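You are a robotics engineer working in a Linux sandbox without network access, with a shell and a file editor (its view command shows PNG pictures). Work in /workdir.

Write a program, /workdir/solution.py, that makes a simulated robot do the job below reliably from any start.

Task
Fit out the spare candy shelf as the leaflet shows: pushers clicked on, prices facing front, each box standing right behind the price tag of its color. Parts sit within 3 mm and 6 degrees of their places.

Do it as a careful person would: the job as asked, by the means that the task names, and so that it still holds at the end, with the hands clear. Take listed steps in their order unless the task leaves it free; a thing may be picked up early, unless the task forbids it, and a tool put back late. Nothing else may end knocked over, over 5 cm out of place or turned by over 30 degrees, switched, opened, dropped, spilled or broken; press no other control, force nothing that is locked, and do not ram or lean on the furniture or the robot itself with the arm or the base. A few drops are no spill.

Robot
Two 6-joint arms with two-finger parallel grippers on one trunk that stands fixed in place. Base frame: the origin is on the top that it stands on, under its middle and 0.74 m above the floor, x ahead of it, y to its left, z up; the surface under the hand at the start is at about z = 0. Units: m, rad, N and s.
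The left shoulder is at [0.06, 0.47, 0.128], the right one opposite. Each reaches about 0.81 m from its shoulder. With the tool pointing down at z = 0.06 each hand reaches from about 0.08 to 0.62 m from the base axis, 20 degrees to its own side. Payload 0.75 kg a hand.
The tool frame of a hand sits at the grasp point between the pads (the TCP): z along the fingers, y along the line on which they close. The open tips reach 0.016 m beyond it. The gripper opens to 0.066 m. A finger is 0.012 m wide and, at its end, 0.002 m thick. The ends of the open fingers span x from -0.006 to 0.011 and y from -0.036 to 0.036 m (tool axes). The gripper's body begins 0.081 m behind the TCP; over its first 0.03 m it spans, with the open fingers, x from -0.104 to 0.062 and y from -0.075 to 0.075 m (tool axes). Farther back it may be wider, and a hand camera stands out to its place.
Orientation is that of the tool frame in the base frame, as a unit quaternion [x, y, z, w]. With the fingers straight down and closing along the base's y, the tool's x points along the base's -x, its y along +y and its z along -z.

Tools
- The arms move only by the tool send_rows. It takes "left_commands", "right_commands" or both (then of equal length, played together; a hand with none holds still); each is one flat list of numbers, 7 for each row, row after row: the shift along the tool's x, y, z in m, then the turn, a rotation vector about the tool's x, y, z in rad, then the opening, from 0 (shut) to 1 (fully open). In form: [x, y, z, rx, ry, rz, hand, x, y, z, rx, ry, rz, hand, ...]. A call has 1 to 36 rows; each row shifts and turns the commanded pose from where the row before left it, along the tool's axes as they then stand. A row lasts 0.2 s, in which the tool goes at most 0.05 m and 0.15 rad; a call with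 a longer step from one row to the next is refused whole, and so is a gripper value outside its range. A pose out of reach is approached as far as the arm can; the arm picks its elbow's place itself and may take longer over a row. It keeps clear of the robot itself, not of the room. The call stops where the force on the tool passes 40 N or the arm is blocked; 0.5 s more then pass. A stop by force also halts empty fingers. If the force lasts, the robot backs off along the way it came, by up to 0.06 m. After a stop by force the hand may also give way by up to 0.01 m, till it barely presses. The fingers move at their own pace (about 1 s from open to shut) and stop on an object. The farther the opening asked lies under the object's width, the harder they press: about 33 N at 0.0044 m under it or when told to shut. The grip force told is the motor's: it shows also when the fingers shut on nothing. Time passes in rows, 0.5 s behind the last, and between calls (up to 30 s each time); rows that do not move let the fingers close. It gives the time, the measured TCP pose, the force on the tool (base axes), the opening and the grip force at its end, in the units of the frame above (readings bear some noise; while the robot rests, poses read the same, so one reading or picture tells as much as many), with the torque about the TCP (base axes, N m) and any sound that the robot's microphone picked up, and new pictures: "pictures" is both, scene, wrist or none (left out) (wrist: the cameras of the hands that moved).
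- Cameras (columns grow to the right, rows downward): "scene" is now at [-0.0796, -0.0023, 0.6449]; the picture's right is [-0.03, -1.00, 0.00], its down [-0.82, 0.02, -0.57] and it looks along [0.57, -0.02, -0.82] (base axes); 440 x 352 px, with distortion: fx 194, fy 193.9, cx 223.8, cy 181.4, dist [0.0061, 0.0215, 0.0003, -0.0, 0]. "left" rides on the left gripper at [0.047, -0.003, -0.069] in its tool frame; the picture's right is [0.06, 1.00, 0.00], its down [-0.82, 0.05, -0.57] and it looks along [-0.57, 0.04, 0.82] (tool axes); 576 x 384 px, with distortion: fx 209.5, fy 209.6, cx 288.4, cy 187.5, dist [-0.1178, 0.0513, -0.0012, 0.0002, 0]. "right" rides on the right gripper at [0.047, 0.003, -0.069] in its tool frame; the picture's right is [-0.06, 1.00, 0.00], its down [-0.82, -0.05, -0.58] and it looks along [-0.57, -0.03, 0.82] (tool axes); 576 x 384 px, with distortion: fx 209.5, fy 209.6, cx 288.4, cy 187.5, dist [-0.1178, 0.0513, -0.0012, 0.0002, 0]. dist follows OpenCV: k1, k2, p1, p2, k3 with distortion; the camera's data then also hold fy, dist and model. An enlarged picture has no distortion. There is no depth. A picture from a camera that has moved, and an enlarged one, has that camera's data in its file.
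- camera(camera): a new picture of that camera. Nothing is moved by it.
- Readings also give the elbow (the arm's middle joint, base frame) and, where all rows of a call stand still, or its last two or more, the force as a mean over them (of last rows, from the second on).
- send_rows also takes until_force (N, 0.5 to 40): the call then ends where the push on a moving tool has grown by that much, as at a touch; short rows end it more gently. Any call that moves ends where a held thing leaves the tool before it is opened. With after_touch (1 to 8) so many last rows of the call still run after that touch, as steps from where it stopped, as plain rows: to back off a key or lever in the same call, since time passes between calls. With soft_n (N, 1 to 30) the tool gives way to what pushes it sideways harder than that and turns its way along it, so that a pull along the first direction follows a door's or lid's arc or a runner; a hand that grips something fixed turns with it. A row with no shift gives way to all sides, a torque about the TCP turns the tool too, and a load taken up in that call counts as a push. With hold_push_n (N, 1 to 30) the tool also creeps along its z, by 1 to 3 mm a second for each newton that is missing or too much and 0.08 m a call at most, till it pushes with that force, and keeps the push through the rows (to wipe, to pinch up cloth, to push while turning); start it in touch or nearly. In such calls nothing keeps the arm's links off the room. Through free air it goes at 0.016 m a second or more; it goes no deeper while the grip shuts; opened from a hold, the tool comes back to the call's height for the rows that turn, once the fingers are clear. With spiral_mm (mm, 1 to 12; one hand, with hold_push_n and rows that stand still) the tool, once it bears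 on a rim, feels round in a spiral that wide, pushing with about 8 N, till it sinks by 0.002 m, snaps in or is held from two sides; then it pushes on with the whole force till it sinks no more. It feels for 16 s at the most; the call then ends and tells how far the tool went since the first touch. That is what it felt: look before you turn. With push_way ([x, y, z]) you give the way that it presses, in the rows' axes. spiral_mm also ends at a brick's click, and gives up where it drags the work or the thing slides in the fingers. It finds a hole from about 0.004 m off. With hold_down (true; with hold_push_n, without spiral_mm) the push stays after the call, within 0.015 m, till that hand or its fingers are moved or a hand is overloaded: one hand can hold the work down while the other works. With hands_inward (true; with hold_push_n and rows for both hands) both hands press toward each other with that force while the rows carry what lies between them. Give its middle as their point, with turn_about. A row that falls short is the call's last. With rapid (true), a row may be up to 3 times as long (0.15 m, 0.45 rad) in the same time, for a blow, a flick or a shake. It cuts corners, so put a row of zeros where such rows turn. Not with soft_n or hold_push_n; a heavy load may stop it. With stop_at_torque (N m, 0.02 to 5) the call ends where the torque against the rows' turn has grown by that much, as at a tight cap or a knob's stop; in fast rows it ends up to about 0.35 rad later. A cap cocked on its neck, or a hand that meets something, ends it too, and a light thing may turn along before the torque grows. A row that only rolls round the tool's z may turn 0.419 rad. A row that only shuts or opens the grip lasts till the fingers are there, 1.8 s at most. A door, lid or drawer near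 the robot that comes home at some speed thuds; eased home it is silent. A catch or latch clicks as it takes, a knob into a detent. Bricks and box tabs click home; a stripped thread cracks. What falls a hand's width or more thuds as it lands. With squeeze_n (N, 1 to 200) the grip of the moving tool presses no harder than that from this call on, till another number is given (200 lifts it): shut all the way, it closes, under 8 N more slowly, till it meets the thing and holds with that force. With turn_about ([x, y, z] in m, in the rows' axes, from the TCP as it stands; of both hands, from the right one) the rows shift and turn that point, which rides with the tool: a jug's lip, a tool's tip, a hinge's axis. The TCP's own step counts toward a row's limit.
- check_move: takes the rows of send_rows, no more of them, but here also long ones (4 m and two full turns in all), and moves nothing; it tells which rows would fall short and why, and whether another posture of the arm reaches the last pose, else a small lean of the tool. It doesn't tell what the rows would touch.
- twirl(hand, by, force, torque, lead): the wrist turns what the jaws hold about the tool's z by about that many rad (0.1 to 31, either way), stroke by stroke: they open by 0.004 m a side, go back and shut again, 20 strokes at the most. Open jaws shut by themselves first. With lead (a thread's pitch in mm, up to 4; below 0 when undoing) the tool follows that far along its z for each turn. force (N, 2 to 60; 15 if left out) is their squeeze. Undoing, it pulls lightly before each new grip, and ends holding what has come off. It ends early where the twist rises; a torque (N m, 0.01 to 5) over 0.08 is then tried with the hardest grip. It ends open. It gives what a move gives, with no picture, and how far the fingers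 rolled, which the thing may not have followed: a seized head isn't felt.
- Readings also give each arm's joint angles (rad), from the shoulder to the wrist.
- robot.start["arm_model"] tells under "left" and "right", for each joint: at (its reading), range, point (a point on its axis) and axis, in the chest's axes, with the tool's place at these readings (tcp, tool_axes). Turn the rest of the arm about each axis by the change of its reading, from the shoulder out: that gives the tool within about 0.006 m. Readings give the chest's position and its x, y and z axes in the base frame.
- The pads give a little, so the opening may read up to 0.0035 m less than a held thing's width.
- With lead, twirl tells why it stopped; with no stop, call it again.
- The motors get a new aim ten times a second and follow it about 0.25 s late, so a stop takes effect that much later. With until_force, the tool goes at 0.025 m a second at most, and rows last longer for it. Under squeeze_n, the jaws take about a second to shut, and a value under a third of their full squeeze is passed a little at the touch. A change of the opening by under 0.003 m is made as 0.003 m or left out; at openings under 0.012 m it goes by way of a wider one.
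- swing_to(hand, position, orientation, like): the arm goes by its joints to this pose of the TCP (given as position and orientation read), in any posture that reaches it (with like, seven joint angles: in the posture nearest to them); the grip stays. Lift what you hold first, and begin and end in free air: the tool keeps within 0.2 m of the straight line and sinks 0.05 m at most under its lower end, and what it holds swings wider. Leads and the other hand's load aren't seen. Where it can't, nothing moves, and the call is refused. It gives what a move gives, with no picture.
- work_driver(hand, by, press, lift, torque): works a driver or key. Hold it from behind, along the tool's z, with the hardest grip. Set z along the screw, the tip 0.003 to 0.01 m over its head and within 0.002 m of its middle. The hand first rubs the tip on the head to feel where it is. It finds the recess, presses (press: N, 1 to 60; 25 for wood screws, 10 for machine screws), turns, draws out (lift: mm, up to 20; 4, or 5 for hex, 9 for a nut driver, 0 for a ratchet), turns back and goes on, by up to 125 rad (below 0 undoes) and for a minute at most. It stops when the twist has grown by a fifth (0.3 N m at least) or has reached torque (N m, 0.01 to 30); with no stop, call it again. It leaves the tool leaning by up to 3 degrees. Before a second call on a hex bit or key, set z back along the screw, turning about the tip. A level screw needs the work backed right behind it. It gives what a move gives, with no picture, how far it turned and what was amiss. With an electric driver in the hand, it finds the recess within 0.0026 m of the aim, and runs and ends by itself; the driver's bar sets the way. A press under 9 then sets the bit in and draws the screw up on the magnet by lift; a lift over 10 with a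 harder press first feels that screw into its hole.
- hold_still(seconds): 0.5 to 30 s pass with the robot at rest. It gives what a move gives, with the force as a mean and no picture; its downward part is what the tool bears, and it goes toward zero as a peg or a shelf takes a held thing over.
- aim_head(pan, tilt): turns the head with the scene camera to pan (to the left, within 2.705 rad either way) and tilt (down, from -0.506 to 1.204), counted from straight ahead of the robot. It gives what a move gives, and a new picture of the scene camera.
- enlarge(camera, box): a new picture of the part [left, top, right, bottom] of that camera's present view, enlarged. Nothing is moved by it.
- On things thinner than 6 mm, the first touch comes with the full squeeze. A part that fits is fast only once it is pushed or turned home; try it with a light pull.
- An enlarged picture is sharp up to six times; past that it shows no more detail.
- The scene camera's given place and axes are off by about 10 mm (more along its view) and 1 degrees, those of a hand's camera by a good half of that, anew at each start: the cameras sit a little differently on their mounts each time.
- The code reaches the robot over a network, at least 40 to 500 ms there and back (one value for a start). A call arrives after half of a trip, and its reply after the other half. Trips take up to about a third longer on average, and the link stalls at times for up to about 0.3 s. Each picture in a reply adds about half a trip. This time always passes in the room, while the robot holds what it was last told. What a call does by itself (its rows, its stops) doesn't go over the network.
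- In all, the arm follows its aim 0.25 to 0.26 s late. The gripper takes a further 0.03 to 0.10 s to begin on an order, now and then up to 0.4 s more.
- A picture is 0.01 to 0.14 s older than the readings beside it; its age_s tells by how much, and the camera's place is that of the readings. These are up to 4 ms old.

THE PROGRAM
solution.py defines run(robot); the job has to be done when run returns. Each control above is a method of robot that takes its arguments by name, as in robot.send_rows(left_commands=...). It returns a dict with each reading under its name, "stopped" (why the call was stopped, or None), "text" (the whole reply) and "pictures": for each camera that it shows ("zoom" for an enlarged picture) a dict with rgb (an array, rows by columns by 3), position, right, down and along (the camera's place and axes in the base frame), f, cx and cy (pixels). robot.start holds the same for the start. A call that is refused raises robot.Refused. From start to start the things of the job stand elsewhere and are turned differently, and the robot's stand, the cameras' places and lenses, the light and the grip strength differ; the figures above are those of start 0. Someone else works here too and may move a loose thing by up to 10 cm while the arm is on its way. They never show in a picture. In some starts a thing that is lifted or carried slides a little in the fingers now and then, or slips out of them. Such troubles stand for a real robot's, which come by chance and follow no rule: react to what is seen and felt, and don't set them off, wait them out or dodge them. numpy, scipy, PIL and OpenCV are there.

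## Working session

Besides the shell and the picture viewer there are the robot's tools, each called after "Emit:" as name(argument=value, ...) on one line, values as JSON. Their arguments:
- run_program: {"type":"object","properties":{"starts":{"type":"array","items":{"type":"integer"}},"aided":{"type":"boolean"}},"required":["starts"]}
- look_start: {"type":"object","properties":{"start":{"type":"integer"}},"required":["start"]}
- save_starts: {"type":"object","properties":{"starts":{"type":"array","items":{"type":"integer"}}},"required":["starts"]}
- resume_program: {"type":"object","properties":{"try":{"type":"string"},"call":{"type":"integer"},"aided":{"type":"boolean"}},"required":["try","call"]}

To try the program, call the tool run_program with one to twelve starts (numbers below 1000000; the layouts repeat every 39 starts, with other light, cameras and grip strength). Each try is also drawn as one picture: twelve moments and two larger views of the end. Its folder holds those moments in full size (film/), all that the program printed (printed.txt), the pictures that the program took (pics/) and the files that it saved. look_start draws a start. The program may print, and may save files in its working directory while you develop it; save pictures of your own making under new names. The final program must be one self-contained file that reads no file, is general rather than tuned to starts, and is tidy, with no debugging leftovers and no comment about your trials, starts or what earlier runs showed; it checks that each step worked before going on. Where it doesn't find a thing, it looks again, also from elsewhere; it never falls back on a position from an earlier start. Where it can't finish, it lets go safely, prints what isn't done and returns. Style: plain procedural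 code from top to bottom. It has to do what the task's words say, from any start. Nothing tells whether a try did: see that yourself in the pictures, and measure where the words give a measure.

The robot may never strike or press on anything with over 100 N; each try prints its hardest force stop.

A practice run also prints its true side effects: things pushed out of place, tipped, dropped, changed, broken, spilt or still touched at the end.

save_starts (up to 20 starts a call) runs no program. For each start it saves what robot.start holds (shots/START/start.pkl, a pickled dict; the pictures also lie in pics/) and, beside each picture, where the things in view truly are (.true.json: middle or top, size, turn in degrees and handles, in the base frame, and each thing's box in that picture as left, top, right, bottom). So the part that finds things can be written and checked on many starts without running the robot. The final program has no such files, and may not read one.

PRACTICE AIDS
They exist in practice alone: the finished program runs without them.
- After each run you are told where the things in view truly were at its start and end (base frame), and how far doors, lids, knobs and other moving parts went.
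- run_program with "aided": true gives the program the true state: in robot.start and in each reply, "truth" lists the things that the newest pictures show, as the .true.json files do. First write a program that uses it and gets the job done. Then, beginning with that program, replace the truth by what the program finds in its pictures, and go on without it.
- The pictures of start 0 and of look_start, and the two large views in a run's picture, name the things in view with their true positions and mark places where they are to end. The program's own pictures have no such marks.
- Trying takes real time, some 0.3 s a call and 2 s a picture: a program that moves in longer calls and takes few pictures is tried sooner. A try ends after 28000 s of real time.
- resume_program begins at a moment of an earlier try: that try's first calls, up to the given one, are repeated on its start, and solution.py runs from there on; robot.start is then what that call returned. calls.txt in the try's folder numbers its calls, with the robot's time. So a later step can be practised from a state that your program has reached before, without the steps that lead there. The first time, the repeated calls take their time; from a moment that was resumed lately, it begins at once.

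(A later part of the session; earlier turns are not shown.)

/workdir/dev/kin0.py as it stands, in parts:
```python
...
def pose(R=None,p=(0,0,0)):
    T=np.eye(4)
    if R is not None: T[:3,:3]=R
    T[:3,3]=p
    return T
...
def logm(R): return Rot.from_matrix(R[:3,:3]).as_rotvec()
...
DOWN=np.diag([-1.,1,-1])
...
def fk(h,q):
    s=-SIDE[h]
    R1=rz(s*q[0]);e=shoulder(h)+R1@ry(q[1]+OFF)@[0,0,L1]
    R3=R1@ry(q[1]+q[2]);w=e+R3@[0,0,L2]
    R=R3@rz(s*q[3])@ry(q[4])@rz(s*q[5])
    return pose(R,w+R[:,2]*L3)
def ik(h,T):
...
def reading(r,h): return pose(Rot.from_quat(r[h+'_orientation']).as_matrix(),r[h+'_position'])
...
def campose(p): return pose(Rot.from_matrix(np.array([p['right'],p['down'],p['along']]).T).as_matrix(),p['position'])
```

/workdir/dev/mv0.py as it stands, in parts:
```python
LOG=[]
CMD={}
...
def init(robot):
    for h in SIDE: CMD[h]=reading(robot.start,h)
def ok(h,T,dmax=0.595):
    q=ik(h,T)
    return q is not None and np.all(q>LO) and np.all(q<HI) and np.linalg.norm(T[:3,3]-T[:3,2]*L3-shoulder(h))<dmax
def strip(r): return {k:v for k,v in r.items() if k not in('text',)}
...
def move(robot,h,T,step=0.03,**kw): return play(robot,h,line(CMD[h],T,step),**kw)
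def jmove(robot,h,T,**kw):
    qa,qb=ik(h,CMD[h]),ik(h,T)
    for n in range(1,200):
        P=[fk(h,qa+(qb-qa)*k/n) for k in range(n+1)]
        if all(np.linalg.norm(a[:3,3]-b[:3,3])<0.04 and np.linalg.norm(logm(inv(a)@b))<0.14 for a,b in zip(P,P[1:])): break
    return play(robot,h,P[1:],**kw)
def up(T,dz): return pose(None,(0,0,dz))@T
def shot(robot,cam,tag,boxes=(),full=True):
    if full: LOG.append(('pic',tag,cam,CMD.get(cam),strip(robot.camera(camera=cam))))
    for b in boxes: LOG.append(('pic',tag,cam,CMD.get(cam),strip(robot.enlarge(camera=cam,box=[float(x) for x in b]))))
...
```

View /workdir/m3.png

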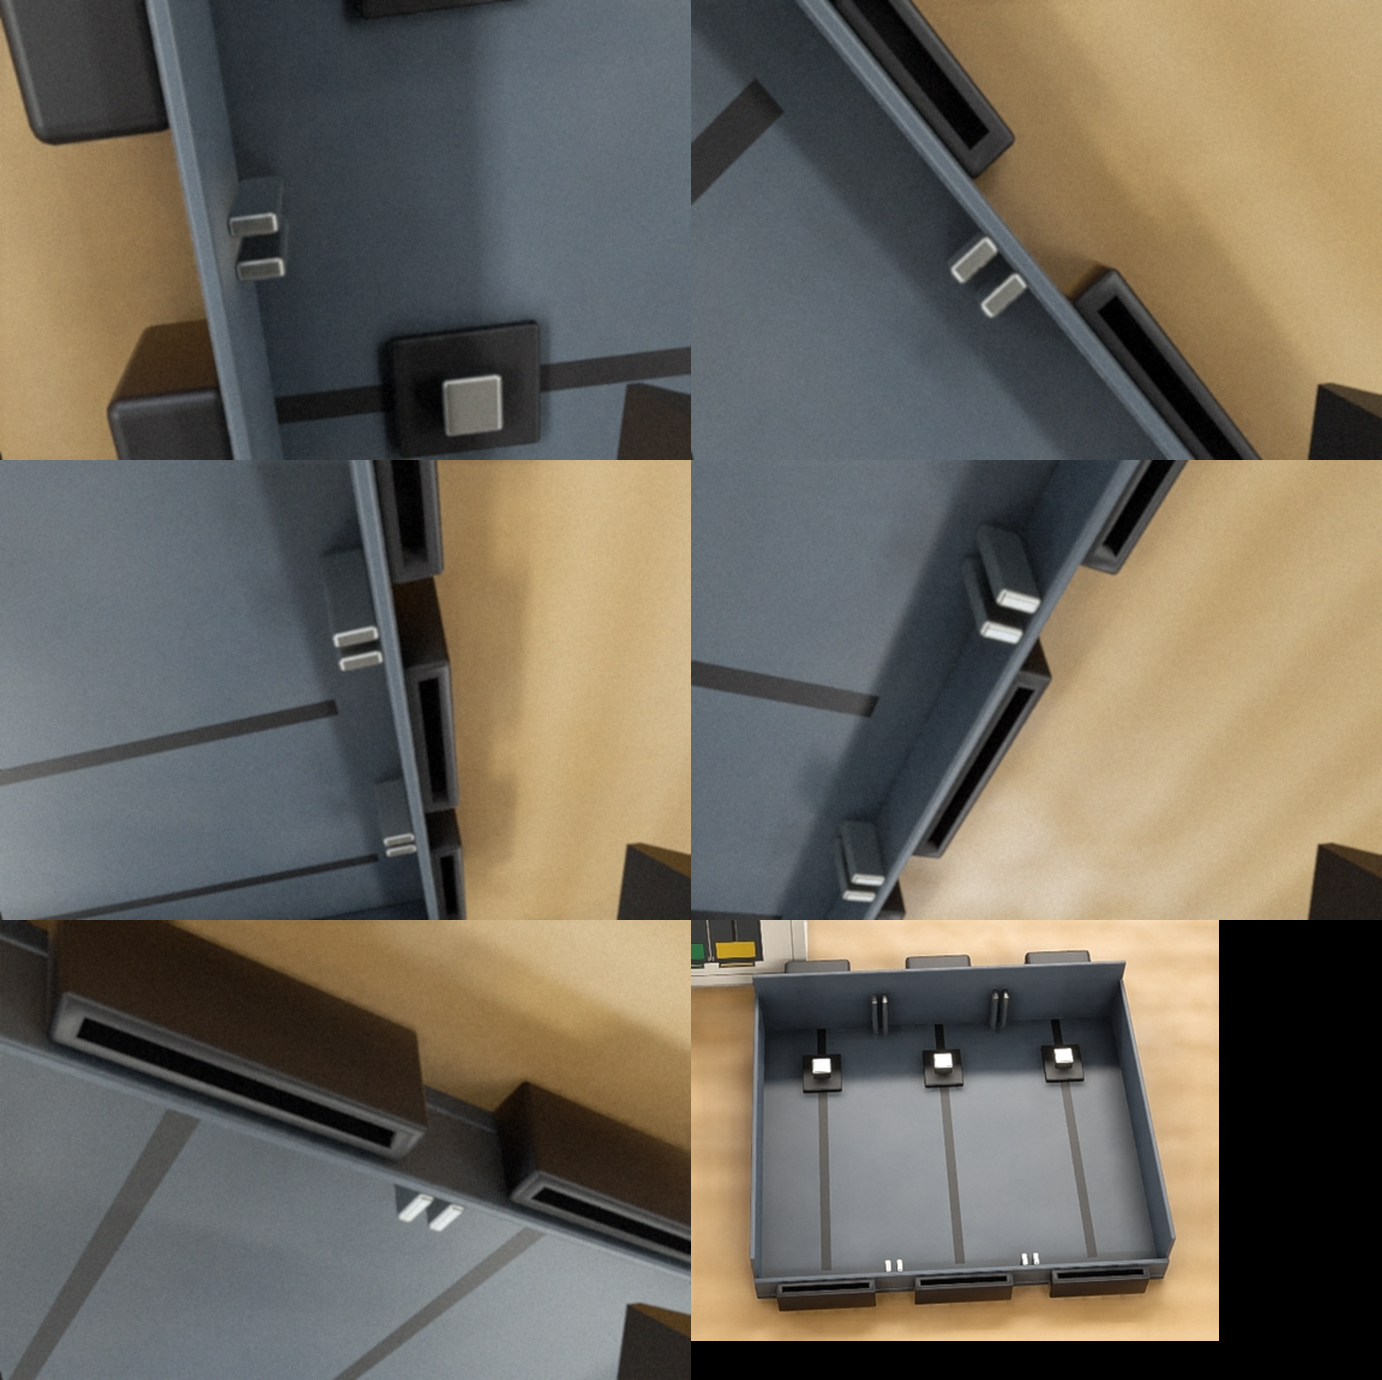

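View /workdir/m4.png

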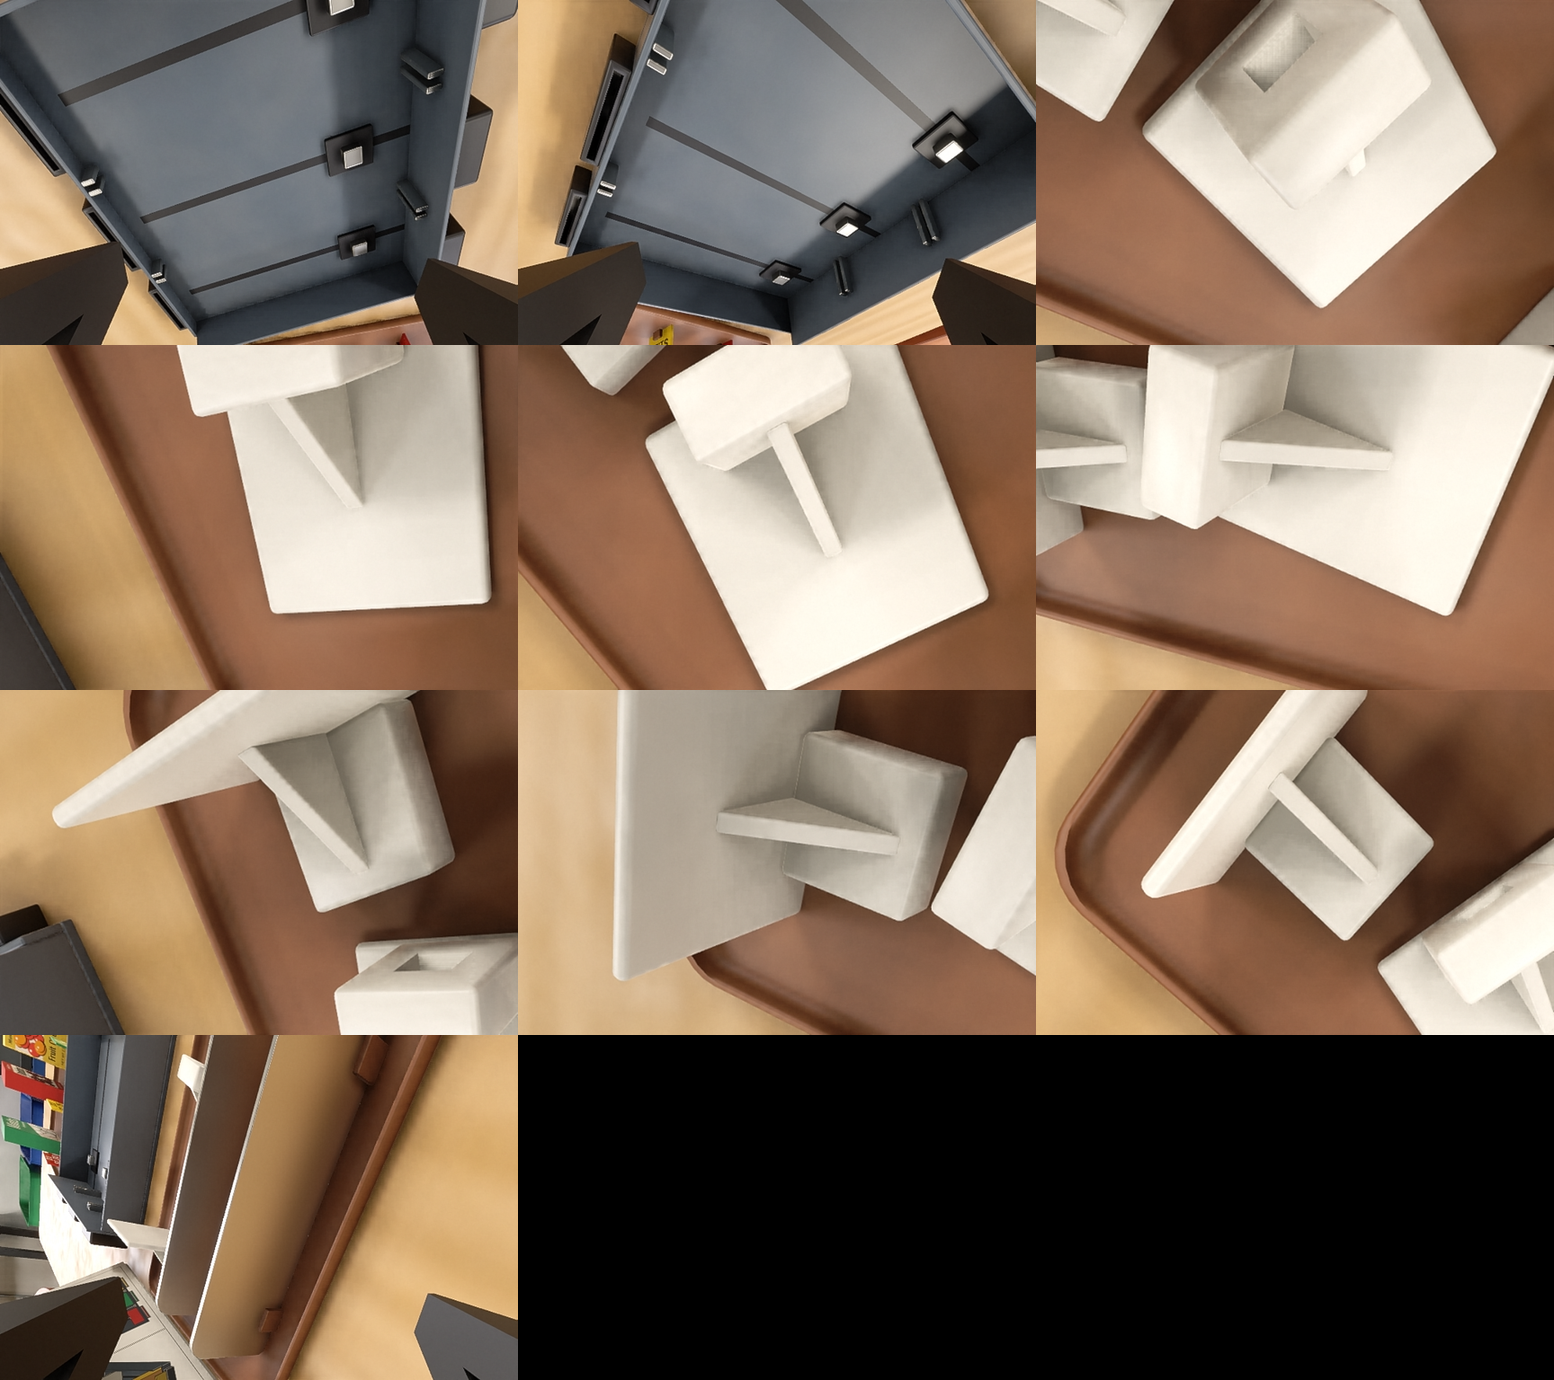

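```bash
cd /workdir && python3 - <<'E'
import json,numpy as np
for s in range(39):
    t=json.load(open(f'shots/{s}/pics/000_scene.true.json'))['things']
    d={}
    for x in t: d.setdefault(x['name'],[]).append(x)
    f=lambda x:'(%.0f,%.0f,%d%s)'%(x['centre'][0]*1000,x['centre'][1]*1000,(x['yaw']+90+180)%360-180,'L' if x['tilt'] else '')
    print(s,'S',*[f(x) for x in d.get('spare candy shelf',[])],'D',*[f(x) for x in d.get('lane divider',[])],'P',*[f(x) for x in d.get('lane pusher',[])],'T',*[f(x) for n in d if 'tag' in n for x in d[n]],'B',*[f(x) for n in d if 'box' in n for x in d[n]])
E
```

```text
0 S (365,-52,1) D (346,325,1) (347,270,1) P (258,188,1) (324,195,169L) (434,191,1) T (466,-322,-9) (292,-296,-9) (379,-309,-9) B (363,-413,-9) (450,-426,-9) (291,-398,-88)
1 S (380,-3,-6) D (411,369,-8) (403,314,-8) P (302,248,-8) (369,222,-178L) (476,223,-8) T (443,-276,-13) (271,-237,-13) (357,-257,-13) B (333,-359,-13) (419,-379,-13) (267,-321,118)
2 S (293,5,-11) D (340,362,-11) (329,309,-11) P (225,248,-11) (311,231,-11) (375,235,-35L) T (346,-253,-18) (179,-199,-18) (263,-226,-18) B (246,-319,-94) (314,-353,-18) (147,-299,-18)
3 S (342,2,-2) D (313,403,8) (321,349,8) P (243,257,8) (342,256,110L) (417,282,8) T (423,-231,-6) (248,-212,-6) (335,-221,-6) B (308,-338,156) (411,-335,-6) (236,-316,-6)
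4 S (371,-47,-2) D (349,315,1) (350,260,1) P (250,170,178L) (349,180,1) (443,170,31L) T (491,-306,-6) (316,-287,-6) (404,-296,-6) B (406,-403,120) (480,-410,-6) (323,-393,85)
5 S (325,-63,1) D (283,315,8) (291,261,8) P (212,169,8) (300,181,8) (387,193,8) T (413,-271,16) (244,-320,16) (328,-296,16) B (379,-417,-164) (442,-372,16) (273,-421,16)
6 S (375,15,-7) D (397,347,-7) (391,292,-7) P (292,223,-7) (358,217,100L) (467,203,-7) T (427,-227,0) (251,-227,0) (339,-227,0) B (323,-309,116) (427,-332,0) (251,-332,0)
7 S (360,-72,-6) D (369,296,-7) (363,242,-7) P (264,173,-7) (351,163,-7) (439,152,-7) T (433,-335,-8) (259,-311,-8) (346,-323,-8) B (331,-427,-8) (435,-433,-92) (244,-415,-8)
8 S (359,13,-12) D (415,352,-15) (401,299,-15) P (282,266,-104L) (378,223,-15) (454,222,139L) T (389,-228,-12) (216,-192,-12) (303,-210,-12) B (276,-304,155) (367,-331,-12) (200,-267,151)
9 S (334,24,-13) D (404,369,-15) (389,316,-15) P (282,262,-15) (365,264,163L) (452,216,-15) T (390,-223,-15) (220,-179,-15) (305,-201,-15) B (292,-297,-48) (363,-325,-15) (193,-280,-15)
10 S (382,-39,0) D (371,302,-4) (367,247,-4) P (272,173,-4) (360,167,-4) (448,161,-4) T (479,-304,4) (303,-317,4) (391,-310,4) B (399,-415,4) (487,-408,4) (311,-421,4)
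11 S (312,2,-12) D (364,338,-16) (349,285,-16) P (233,237,163L) (319,195,162L) (382,176,-15L) T (393,-236,1) (217,-240,1) (305,-238,1) B (308,-343,1) (375,-317,-41) (220,-345,1)
12 S (259,-43,9) D (161,335,15) (176,282,15) P (110,181,15) (188,188,-179L) (272,207,109L) T (412,-233,11) (239,-268,11) (325,-250,11) B (330,-351,-111) (432,-336,11) (260,-371,11)
13 S (320,-22,12) D (219,335,7) (226,281,7) P (134,209,85L) (234,201,7) (321,212,7) T (464,-262,23) (302,-331,23) (383,-297,23) B (424,-393,23) (505,-358,23) (350,-443,-179)
14 S (375,-60,-5) D (384,316,-8) (376,262,-8) P (272,200,142L) (353,169,75L) (451,171,-8) T (486,-334,-16) (317,-286,-16) (402,-310,-16) B (363,-421,174) (478,-424,-145) (289,-388,-16)
15 S (328,29,2) D (285,388,8) (293,334,8) P (206,227,81L) (292,243,-129L) (381,255,-98L) T (423,-199,20) (257,-259,20) (340,-229,20) B (376,-328,20) (459,-298,20) (301,-365,52)
16 S (376,-59,-1) D (374,306,-1) (373,251,-1) P (281,173,-1) (355,189,-130L) (457,169,-1) T (511,-330,-12) (339,-292,-12) (425,-311,-12) B (402,-413,-12) (498,-451,60) (316,-395,-12)
17 S (374,-107,-7) D (386,260,0) (386,205,0) P (288,149,69L) (376,148,-37L) (472,125,0) T (424,-331,9) (250,-359,9) (337,-345,9) B (353,-449,9) (440,-435,9) (266,-462,9)
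18 S (352,-59,-9) D (370,277,-8) (362,223,-8) P (261,157,-8) (348,144,-8) (415,137,77L) T (448,-324,-21) (284,-259,-21) (366,-291,-21) B (306,-407,94) (409,-421,-21) (245,-357,-21)
19 S (320,-33,-1) D (310,317,-10) (301,263,-10) P (199,199,-10) (292,169,-90L) (372,170,-10) T (409,-295,0) (233,-294,0) (321,-294,0) B (328,-422,54) (408,-400,0) (232,-399,0)
20 S (380,-42,3) D (346,351,-4) (342,296,-4) P (246,223,-4) (334,216,-4) (422,210,-4) T (498,-283,18) (330,-336,18) (414,-310,18) B (445,-410,18) (529,-383,18) (361,-436,18)
21 S (340,64,1) D (311,436,-1) (310,381,-1) P (218,303,-1) (289,294,-105L) (373,300,-172L) T (486,-210,-13) (314,-170,-13) (400,-190,-13) B (360,-307,-56) (452,-320,94) (291,-272,-13)
22 S (345,30,7) D (272,384,9) (281,330,9) P (204,237,9) (286,262,66L) (384,253,3L) T (478,-227,-4) (302,-216,-4) (390,-221,-4) B (384,-326,-4) (472,-332,-4) (296,-321,-4)
23 S (328,-53,5) D (261,322,8) (269,267,8) P (192,175,8) (279,188,8) (366,200,8) T (462,-311,0) (286,-310,0) (374,-310,0) B (375,-431,45) (482,-428,36) (286,-415,0)
24 S (349,-5,14) D (249,346,9) (258,292,9) P (182,198,9) (269,213,9) (356,227,9) T (488,-204,24) (327,-276,24) (407,-240,24) B (438,-320,-173) (506,-285,179) (370,-372,24)
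25 S (337,25,-12) D (382,426,-10) (373,372,-10) P (262,292,-99L) (358,293,-10) (436,280,-116L) T (368,-257,-16) (199,-210,-16) (283,-233,-16) B (273,-325,-137) (351,-365,119) (170,-311,-16)
26 S (368,-4,9) D (273,373,11) (284,319,11) P (211,223,11) (296,264,86L) (384,257,11) T (500,-230,-4) (325,-219,-4) (412,-225,-4) B (406,-329,-4) (494,-335,-4) (332,-344,-157)
27 S (346,-23,-7) D (370,353,-10) (360,299,-10) P (257,237,-10) (344,221,-10) (430,205,-10) T (439,-293,-21) (274,-231,-21) (357,-262,-21) B (344,-351,55) (402,-391,-21) (237,-329,-21)
28 S (384,-48,4) D (347,311,-7) (340,256,-7) P (241,188,-7) (328,177,-7) (391,159,-79L) T (490,-252,0) (314,-252,0) (402,-252,0) B (382,-332,-123) (490,-357,0) (314,-357,0)
29 S (315,-65,1) D (287,301,1) (289,246,1) P (201,164,1) (262,169,-91L) (377,168,1) T (446,-350,-7) (271,-328,-7) (358,-339,-7) B (327,-429,-86) (433,-454,-7) (258,-432,-7)
30 S (370,18,5) D (323,389,3) (327,334,3) P (241,250,-158L) (334,273,-159L) (417,259,3) T (526,-233,-9) (352,-205,-9) (439,-219,-9) B (413,-346,-9) (509,-337,-9) (336,-309,-9)
31 S (361,27,-2) D (353,372,-7) (346,317,-7) P (240,255,-85L) (334,238,-7) (421,227,-7) T (437,-189,17) (269,-241,17) (353,-215,17) B (384,-315,17) (456,-265,2) (305,-322,-72)
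32 S (348,-70,0) D (329,338,-4) (325,283,-4) P (220,192,84L) (317,204,-4) (390,183,-19L) T (431,-314,18) (264,-368,18) (348,-341,18) B (378,-471,-38) (464,-414,18) (296,-468,18)
33 S (288,-6,-13) D (344,338,-11) (334,284,-11) P (230,222,-11) (317,206,-11) (407,173,-103L) T (354,-238,-11) (181,-203,-11) (267,-220,-11) B (247,-323,-11) (350,-338,113) (161,-306,-11)
34 S (357,27,-12) D (391,374,-10) (382,319,-10) P (274,280,-116L) (366,241,-10) (453,226,-10) T (420,-227,0) (244,-227,0) (332,-227,0) B (332,-332,0) (420,-332,0) (244,-332,0)
35 S (299,2,12) D (213,331,12) (224,277,12) P (140,169,-74L) (223,180,-77L) (302,195,22L) T (459,-226,19) (292,-283,19) (375,-254,19) B (406,-369,-65) (493,-325,19) (326,-382,19)
36 S (358,-26,9) D (289,304,9) (297,250,9) P (221,157,9) (308,171,9) (393,165,-1L) T (468,-227,7) (293,-249,7) (380,-238,7) B (393,-342,7) (491,-341,104) (328,-366,139)
37 S (379,-28,-3) D (353,364,9) (361,309,9) P (285,217,9) (372,230,9) (459,243,9) T (492,-301,-7) (317,-281,-7) (404,-291,-7) B (392,-395,-7) (480,-405,-7) (305,-385,-7)
38 S (328,-24,-4) D (337,337,-5) (333,282,-5) P (236,210,-5) (324,203,-5) (412,196,-5) T (418,-253,1) (242,-257,1) (330,-255,1) B (340,-376,47) (421,-358,1) (252,-368,176)
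```

```bash
cd /workdir && cat > dev/a1.py <<'E'
exec(open('dev/kin0.py').read())
L=pickle.load(open('runs/006_start0/log.pkl','rb'))
def jac(h,q):
    T=fk(h,q);J=np.zeros((6,6))
    for j in range(6):
        d=np.zeros(6);d[j]=1e-6;T2=fk(h,q+d)
        J[:3,j]=(T2[:3,3]-T[:3,3])/1e-6;J[3:,j]=logm(T2[:3,:3]@T[:3,:3].T)/1e-6
    return J
M=[x for x in L if x[0]=='move']
print(M[5][4])
P=[x for x in L if x[0]=='pic'][1][4];print({k:(v if k!='pictures' else {c:{a:b for a,b in p.items() if a!='rgb'} for c,p in v.items()}) for k,v in P.items()})
for h in('right','left'):
  for sel in('fr','big'):
    X=[];Y=[]
    for _,tag,hh,c,r in M:
        if hh!=h or (sel=='fr')!=tag.startswith('fr'): continue
        q=ik(h,reading(r,h));qc=ik(h,c)
        w=np.r_[r[h+'_wrist_force'],r[h+'_torque']]
        X.append(qc-q);Y.append(-jac(h,q).T@w)
    if not X: continue
    X=np.array(X);Y=np.array(Y)
    print(h,sel,len(X))
    for j in range(6):
        A=np.c_[X[:,j],np.ones(len(X))];k=np.linalg.lstsq(A,Y[:,j],rcond=None)[0]
        print(j,'K %.1f  off %.3f  rms %.3f  tau range %.2f %.2f  dq range %.4f %.4f'%(k[0],k[1],np.std(A@k-Y[:,j]),Y[:,j].min(),Y[:,j].max(),X[:,j].min(),X[:,j].max()))
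E
python3 dev/a1.py
```

```text
{'stopped': None, 'clock': 11.2, 'left_position': [0.2002, 0.3484, 0.2519], 'left_orientation': [-0.001, 1.0, -0.005, 0.002], 'left_wrist_force': [2.6, -3.2, 2.9], 'left_mean force': [2.01, -3.22, 3.39], 'left_torque': [0.08, 0.02, 0.09], 'left_grip_width': 0.066, 'left_gripper_force': 0.1, 'left_joint angles': [0.709, -0.578, 0.0, 2.016, 0.005, 1.695, 0.71], 'left_elbow': [-0.0261, 0.5441, 0.4119], 'right_position': [0.3328, -0.0813, 0.1225], 'right_orientation': [0.003, 1.0, -0.003, 0.001], 'right_wrist_force': [-4.2, -5.3, -1.4], 'right_mean force': [-4.1, -5.47, -0.84], 'right_torque': [0.05, -0.04, -0.07], 'right_grip_width': 0.066, 'right_gripper_force': 0.0, 'right_joint angles': [0.962, 0.435, 0.0, 1.314, -0.003, 1.396, 0.965], 'right_elbow': [0.163, -0.322, 0.3751], "right joints allow a turn about the tool's z of": [2.094, -4.014], 'chest position': [-0.0001, -0.0002, 0.1281], 'chest axes': [[1.0, 0.0, 0.0], [0.0, 1.0, 0.0], [0.0, 0.0, 1.0]], 'head pan, tilt': [-0.03, 0.965], 'pictures': {}}
{'stopped': None, '1.87 times; it has an f, cx and cy of its own': '', 'pictures': {'zoom': {'position': array([ 0.3625, -0.1406,  0.2447]), 'right': array([-0.6588,  0.7075,  0.256 ]), 'down': array([0.7112, 0.4743, 0.5189]), 'along': array([ 0.2457,  0.5239, -0.8156]), 'f': 392.2, 'cx': 288.9, 'cy': 346.8, 'age_s': 0.034}}}
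right fr 146
0 K 39.4  off 0.010  rms 0.374  tau range -1.38 1.06  dq range -0.0079 0.0095
1 K -5.9  off -0.279  rms 0.797  tau range -1.85 1.34  dq range -0.0249 0.0074
2 K 166.5  off -0.602  rms 1.118  tau range -3.07 2.97  dq range -0.0150 0.0225
3 K 5.1  off -0.020  rms 0.138  tau range -0.29 0.31  dq range 0.0030 0.0126
4 K -17.7  off -0.012  rms 1.150  tau range -2.05 2.12  dq range -0.0139 0.0064
5 K 8.4  off 0.025  rms 0.028  tau range -0.09 0.10  dq range -0.0096 0.0049
right big 26
0 K 43.2  off -0.155  rms 0.585  tau range -1.90 1.02  dq range -0.0078 0.0131
1 K 18.7  off -0.849  rms 0.503  tau range -1.89 0.09  dq range -0.0346 0.0079
2 K -3.8  off -1.038  rms 1.706  tau range -3.35 2.70  dq range -0.0164 0.0390
3 K -13.4  off 0.117  rms 0.229  tau range -0.39 0.62  dq range -0.0081 0.0199
4 K 82.3  off -0.307  rms 1.193  tau range -3.02 2.03  dq range -0.0218 0.0137
5 K 4.5  off 0.012  rms 0.036  tau range -0.10 0.08  dq range -0.0137 0.0122
left big 21
0 K -9.1  off -0.062  rms 0.316  tau range -0.67 0.72  dq range -0.0081 0.0126
1 K 26.9  off -0.498  rms 0.730  tau range -1.87 1.22  dq range -0.0221 0.0227
2 K 107.2  off 0.221  rms 1.088  tau range -3.24 2.24  dq range -0.0228 0.0165
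3 K -6.2  off -0.027  rms 0.240  tau range -0.47 0.46  dq range -0.0133 0.0067
4 K -20.2  off 0.057  rms 1.013  tau range -2.29 1.44  dq range -0.0106 0.0116
5 K 5.6  off 0.006  rms 0.064  tau range -0.12 0.12  dq range -0.0136 0.0205
```

```bash
cd /workdir && cat > dev/e3.py <<'E'
import time
def run(robot):
    t0=time.time()
    init(robot)
    jmove(robot,'left',pose(DOWN,(0.2,0.35,0.3)))
    jmove(robot,'right',pose(DOWN,(0.2,-0.4,0.3)))
    r=robot.aim_head(pan=0.0,tilt=1.2);LOG.append(('pic','head','scene',None,strip(r)))
    C=campose(r['pictures']['scene']);print(C)
    # gripper side-on to the scene camera
    ax=C[:3,2];ctr=C[:3,3]+ax*0.47
    z=-C[:3,0]*-1
    for k,(x,g) in enumerate(((C[:3,2],1.0),(C[:3,2],0.0),(-C[:3,1],0.0),(C[:3,1],1.0),(-C[:3,2],1.0),(-C[:3,2],0.4))):
        R=np.c_[x,np.cross(z,x),z];T=pose(R,ctr+z*0.06+[0.05,0,0])
        print(k,ok('left',T),ik('left',T),T[:3,3])
        if not ok('left',T): continue
        jmove(robot,'left',T,g=g,pad=6,tag='side%d'%k)
        shot(robot,'scene','side%d'%k,[[140,110,290,230],[205,130,278,188]])
        shot(robot,'left','own%d'%k,[])
    jmove(robot,'left',pose(DOWN,(0.2,0.35,0.3)),g=1.0)
    # stiffness on the table
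    T=pose(DOWN,(0.17,-0.16,0.05))
    jmove(robot,'right',up(T,0.1),g=0.0);r=move(robot,'right',T,pad=4)
    def show(tag,r): print(tag,'cmd',CMD['right'][:3,3]*1000,'pos',np.array(r['right_position'])*1000,'F',r.get('right_mean force',r['right_wrist_force']),'dq',(ik('right',CMD['right'])-ik('right',reading(r,'right')))*1000,r['stopped'],r['clock'])
    F0=r['right_mean force'][2]
    for k in range(30):
        r=move(robot,'right',up(CMD['right'],-0.002));show('down',r)
        if r['right_mean force'][2]>22: break
    for ax in(0,1):
        for d in (2,2,2,2,-2,-2,-2,-2):
            v=np.zeros(3);v[ax]=d*0.001
            r=move(robot,'right',pose(None,v)@CMD['right']);show('lat',r)
    for k in range(8):
        r=move(robot,'right',up(CMD['right'],0.002));show('up',r)
    r=move(robot,'right',T,pad=4);show('top',r)
    r=robot.send_rows(right_commands=[0,0,0.01,0,0,0,0]*6,until_force=5);show('until',r);print(r['text'])
    r=robot.send_rows(right_commands=[0,0,0,0,0,0,0]*3);show('still',r)
    r=robot.send_rows(right_commands=[0,0,-0.01,0,0,0,0]*2+[0]*21);show('back20',r)
    r=robot.swing_to(hand='right',position=[0.17,-0.16,0.1],orientation=[0,1,0,0]);CMD['right']=pose(DOWN,(0.17,-0.16,0.1));show('swing',r);print(r['text'])
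    r=move(robot,'right',up(CMD['right'],-0.05),pad=4);show('after',r)
    r=robot.send_rows(right_commands=[0,0,0.01,0,0,0,0]*6,until_force=3);show('until',r)
    r=robot.send_rows(right_commands=[0]*70,hold_push_n=5);show('hold5',r);print(r['text'])
    r=robot.send_rows(right_commands=[0,0,0,0,0,0,0]*3);show('still',r)
    r=robot.send_rows(right_commands=[0]*70,hold_push_n=8,spiral_mm=3);show('spiral',r);print(r['text'])
    r=robot.send_rows(right_commands=[0,0,0,0,0,0,0]*3);show('still',r)
    r=robot.send_rows(right_commands=[0,0,-0.01,0,0,0,0]*3+[0]*21);show('back30',r)
    pickle.dump(LOG,open('log.pkl','wb'))
    print('wall',time.time()-t0,time.time())
E
cat dev/kin0.py dev/mv0.py dev/e3.py > solution.py; python3 - <<'E'
import json
for s in range(39):
    t=json.load(open(f'/workdir/shots/{s}/pics/000_scene.true.json'))['things']
    sh=[x for x in t if 'spare' in x['name']][0]['centre'];ct=[x for x in t if 'candy tray' in x['name']][0]['centre']
    if s<8: print(s,sh,ct)
E
```

```text
0 [0.365, -0.052, 0.03] [0.37, -0.364, 0.007]
1 [0.38, -0.003, 0.03] [0.344, -0.31, 0.007]
2 [0.293, 0.005, 0.03] [0.246, -0.278, 0.007]
3 [0.342, 0.002, 0.03] [0.329, -0.276, 0.007]
4 [0.371, -0.047, 0.03] [0.398, -0.351, 0.007]
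5 [0.325, -0.063, 0.03] [0.344, -0.349, 0.007]
6 [0.375, 0.015, 0.03] [0.339, -0.282, 0.007]
7 [0.36, -0.072, 0.03] [0.338, -0.377, 0.007]
```

Emit:
run_program(starts=[0,4])

```text
start 0: the program ran to its end; ended at 167 s after 96 calls; force stops 0; side effects: none; picture: runs/007_start0/film.png
truly, at the start (base frame, m): lane divider middle [0.346, 0.325, 0.033], turned -89.0 degrees; lane divider middle [0.347, 0.27, 0.033], turned -89.0 degrees; red price tag middle [0.466, -0.322, 0.023], turned -99.0 degrees; raisin box middle [0.363, -0.413, 0.05], turned -99.0 degrees; green price tag middle [0.292, -0.296, 0.023], turned -99.0 degrees; mint box middle [0.45, -0.426, 0.05], turned -99.0 degrees; yellow price tag middle [0.379, -0.309, 0.023], turned -99.0 degrees; fruit chew box middle [0.291, -0.398, 0.05], turned -178.0 degrees; lane pusher middle [0.258, 0.188, 0.036], turned -89.0 degrees; lane pusher middle [0.324, 0.195, 0.022], turned 79.0 degrees; lane pusher middle [0.434, 0.191, 0.036], turned -89.0 degrees; spare candy shelf middle [0.365, -0.052, 0.03], turned -89.0 degrees; divider tray middle [0.347, 0.245, 0.009], turned -89.0 degrees; candy tray middle [0.37, -0.364, 0.007], turned -99.0 degrees; candy shelf leaflet middle [0.595, 0.251, 0.133], turned -89.0 degrees
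truly, at the end (base frame, m): lane divider middle [0.346, 0.325, 0.033], turned -89.0 degrees; lane divider middle [0.347, 0.27, 0.033], turned -89.0 degrees; red price tag middle [0.466, -0.322, 0.023], turned -99.0 degrees; raisin box middle [0.363, -0.413, 0.05], turned -99.0 degrees; mint box middle [0.45, -0.426, 0.05], turned -99.0 degrees; yellow price tag middle [0.379, -0.309, 0.023], turned -99.0 degrees; fruit chew box middle [0.291, -0.398, 0.05], turned -178.0 degrees; lane pusher middle [0.258, 0.188, 0.036], turned -89.0 degrees; lane pusher middle [0.324, 0.195, 0.022], turned 79.0 degrees; lane pusher middle [0.434, 0.191, 0.036], turned -89.0 degrees; spare candy shelf middle [0.365, -0.052, 0.03], turned -89.0 degrees; candy tray middle [0.37, -0.364, 0.007], turned -99.0 degrees; divider tray middle [0.347, 0.245, 0.009], turned -89.0 degrees
87, 0.3514, 0.2975]
left_orientation: [0.006, 1.0, -0.002, -0.001]
left_wrist_force: [0.1, -0.6, 1.4]
left_mean force: [0.67, -0.89, 1.24]
left_torque: [0.0, 0.0, 0.02]
left_grip_width: 0.066
left_gripper_force: 0.0
left_joint angles: [0.703, -0.552, 0.0, 1.843, 0.003, 1.85, 0.689]
left_elbow: [-0.0209, 0.539, 0.415]
right_position: [0.17, -0.1609, 0.0156]
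right_orientation: [0.001, 1.0, -0.005, 0.0]
right_wrist_force: [0.7, -2.2, 6.1]
right_mean force: [0.71, -2.27, 6.83]
right_torque: [-0.02, 0.0, -0.1]
right_grip_width: 0.0
right_gripper_force: 23.7
right_joint angles: [1.23, 0.157, 0.0, 2.142, -0.002, 0.853, 1.232]
right_elbow: [0.095, -0.3699, 0.4152]
right joints allow a turn about the tool's z of: [1.745, -4.189]
chest position: [-0.0001, -0.0002, 0.1281]
chest axes: [[1.0, 0.0, 0.0001], [0.0, 1.0, 0.0], [-0.0001, 0.0, 1.0]]
head pan, tilt: [0.002, 1.199]
still cmd [ 170. -160.   50.] pos [ 170.  -160.9   15.6] F [0.95, -2.49, 6.37] dq [ -1.107  -77.3713 -37.8613   4.4158 105.7966  -6.0294] None 145.9
spiral cmd [ 170. -160.   50.] pos [ 169.7 -160.8   15.7] F [-0.06, -2.44, 10.26] dq [ -1.4845 -66.1969 -53.8246   3.2102 131.439   -9.6454] None 163.2
clock: 163.2
left_position: [0.1987, 0.3514, 0.2975]
left_orientation: [0.006, 1.0, -0.002, -0.001]
left_wrist_force: [1.0, -0.3, 1.1]
left_mean force: [0.63, -0.9, 0.93]
left_torque: [-0.01, -0.08, 0.0]
left_grip_width: 0.066
left_gripper_force: 0.1
left_joint angles: [0.703, -0.552, 0.0, 1.843, 0.003, 1.85, 0.689]
left_elbow: [-0.0209, 0.539, 0.415]
right_position: [0.1697, -0.1608, 0.0157]
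right_orientation: [0.003, 1.0, 0.005, 0.003]
right_wrist_force: [2.4, -3.0, 12.5]
right_mean force: [-0.06, -2.44, 10.26]
right_torque: [-0.09, -0.01, 0.04]
right_grip_width: 0.0
right_gripper_force: 23.7
right_joint angles: [1.23, 0.147, 0.0, 2.157, -0.002, 0.827, 1.236]
right_elbow: [0.094, -0.373, 0.4161]
right joints allow a turn about the tool's z of: [1.745, -4.189]
the right tool went since the first touch: [0.0, 0.0, 0.0]
chest position: [-0.0001, -0.0002, 0.1281]
chest axes: [[1.0, 0.0, 0.0001], [0.0, 1.0, -0.0001], [-0.0001, 0.0001, 1.0]]
head pan, tilt: [0.002, 1.199]
still cmd [ 170. -160.   50.] pos [ 169.7 -160.8   15.7] F [2.83, -2.89, 12.1] dq [ -1.4845 -66.1969 -53.8246   3.2102 131.439   -9.6454] None 164.6
back30 cmd [ 170. -160.   50.] pos [ 164.4 -169.3   31.3] F [0.43, -0.42, -4.04] dq [ -6.2303 -28.9444 -39.0512  -1.1565  33.8352 -11.5178] None 166.6
wall 227.7496783733368 1798979493.094141

start 4: the program ran to its end; ended at 161 s after 96 calls; force stops 0; side effects: none; picture: runs/007_start4/film.png
truly, at the start (base frame, m): lane divider middle [0.349, 0.315, 0.033], turned -89.0 degrees; lane divider middle [0.35, 0.26, 0.033], turned -89.0 degrees; red price tag middle [0.491, -0.306, 0.023], turned -96.0 degrees; raisin box middle [0.406, -0.403, 0.05], turned 30.0 degrees; green price tag middle [0.316, -0.287, 0.023], turned -96.0 degrees; mint box middle [0.48, -0.41, 0.05], turned -96.0 degrees; yellow price tag middle [0.404, -0.296, 0.023], turned -96.0 degrees; fruit chew box middle [0.323, -0.393, 0.05], turned -5.0 degrees; lane pusher middle [0.25, 0.17, 0.022], turned 88.0 degrees; lane pusher middle [0.349, 0.18, 0.036], turned -89.0 degrees; lane pusher middle [0.443, 0.17, 0.022], turned -59.0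 degrees; divider tray middle [0.35, 0.235, 0.009], turned -89.0 degrees; spare candy shelf middle [0.371, -0.047, 0.03], turned -92.0 degrees; candy tray middle [0.398, -0.351, 0.007], turned -96.0 degrees; candy shelf leaflet middle [0.616, 0.245, 0.133], turned -92.0 degrees
truly, at the end (base frame, m): lane divider middle [0.349, 0.315, 0.033], turned -89.0 degrees; lane divider middle [0.35, 0.26, 0.033], turned -89.0 degrees; red price tag middle [0.491, -0.306, 0.023], turned -96.0 degrees; raisin box middle [0.406, -0.403, 0.05], turned 30.0 degrees; mint box middle [0.48, -0.41, 0.05], turned -96.0 degrees; yellow price tag middle [0.404, -0.296, 0.023], turned -96.0 degrees; fruit chew box middle [0.323, -0.393, 0.05], turned -5.0 degrees; lane pusher middle [0.25, 0.17, 0.022], turned 88.0 degrees; lane pusher middle [0.349, 0.18, 0.036], turned -89.0 degrees; lane pusher middle [0.443, 0.17, 0.022], turned -59.0 degrees; spare candy shelf middle [0.371, -0.047, 0.03], turned -92.0 degrees; candy tray middle [0.398, -0.351, 0.007], turned -96.0 degrees; divider tray middle [0.35, 0.235, 0.009], turned -89.0 degrees
_position: [0.1982, 0.3506, 0.2965]
left_orientation: [0.005, 1.0, -0.003, -0.002]
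left_wrist_force: [0.4, -1.2, -0.3]
left_mean force: [0.97, -1.03, 1.05]
left_torque: [0.0, -0.05, 0.01]
left_grip_width: 0.066
left_gripper_force: 0.0
left_joint angles: [0.707, -0.552, 0.0, 1.847, 0.007, 1.845, 0.696]
left_elbow: [-0.021, 0.539, 0.4149]
right_position: [0.1692, -0.1611, 0.0162]
right_orientation: [0.001, 1.0, -0.003, -0.001]
right_wrist_force: [-0.4, -1.9, 7.8]
right_mean force: [-0.5, -2.07, 7.78]
right_torque: [-0.2, 0.11, 0.07]
right_grip_width: 0.0
right_gripper_force: 26.1
right_joint angles: [1.232, 0.154, 0.0, 2.145, 0.0, 0.85, 1.232]
right_elbow: [0.0951, -0.3708, 0.4151]
right joints allow a turn about the tool's z of: [1.745, -4.189]
chest position: [0.0001, 0.0001, 0.1282]
chest axes: [[1.0, 0.0, 0.0], [0.0, 1.0, -0.0001], [0.0, 0.0001, 1.0]]
head pan, tilt: [0.0, 1.199]
still cmd [ 170. -160.   50.] pos [ 169.2 -161.1   16.2] F [-0.21, -1.61, 8.42] dq [ -1.2439 -73.1312 -41.3913   0.143  108.1989  -3.3386] None 140.3
spiral cmd [ 170. -160.   50.] pos [ 169.1 -161.    16.4] F [-0.93, -3.76, 10.34] dq [ -1.4197 -59.6026 -60.3917  -0.3326 138.9656 -11.1948] None 157.2
clock: 157.2
left_position: [0.1982, 0.3506, 0.2965]
left_orientation: [0.005, 1.0, -0.003, -0.002]
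left_wrist_force: [0.9, -0.6, 0.8]
left_mean force: [0.79, -0.95, 0.94]
left_torque: [0.01, -0.02, 0.02]
left_grip_width: 0.066
left_gripper_force: 0.2
left_joint angles: [0.707, -0.552, 0.0, 1.847, 0.007, 1.845, 0.696]
left_elbow: [-0.021, 0.539, 0.4149]
right_position: [0.1691, -0.161, 0.0164]
right_orientation: [0.005, 1.0, 0.009, 0.003]
right_wrist_force: [2.5, 4.7, 6.1]
right_mean force: [-0.93, -3.76, 10.34]
right_torque: [0.11, -0.02, 0.06]
right_grip_width: 0.0
right_gripper_force: 25.8
right_joint angles: [1.23, 0.14, 0.0, 2.164, 0.002, 0.817, 1.239]
right_elbow: [0.0941, -0.375, 0.4169]
right joints allow a turn about the tool's z of: [1.745, -4.189]
the right tool went since the first touch: [0.0, 0.0, 0.0]
chest position: [0.0001, 0.0001, 0.1282]
chest axes: [[1.0, 0.0, 0.0], [0.0, 1.0, 0.0], [0.0, 0.0, 1.0]]
head pan, tilt: [0.0, 1.199]
still cmd [ 170. -160.   50.] pos [ 169.1 -161.1   16.4] F [1.84, 4.79, 5.78] dq [ -1.3168 -59.3542 -60.7525  -0.3353 139.078  -11.0901] None 158.6
back30 cmd [ 170. -160.   50.] pos [ 165.3 -171.8   33.6] F [0.38, -0.89, -4.21] dq [ -2.8881 -12.8735 -51.2042   2.7076  39.4328 -16.5576] None 160.5
wall 223.3942630290985 1798979488.2856362
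```

```bash
cd /workdir; ls runs
```

```text
002_start1
004_start0
005_start0
006_start0
007_start0
007_start4
```

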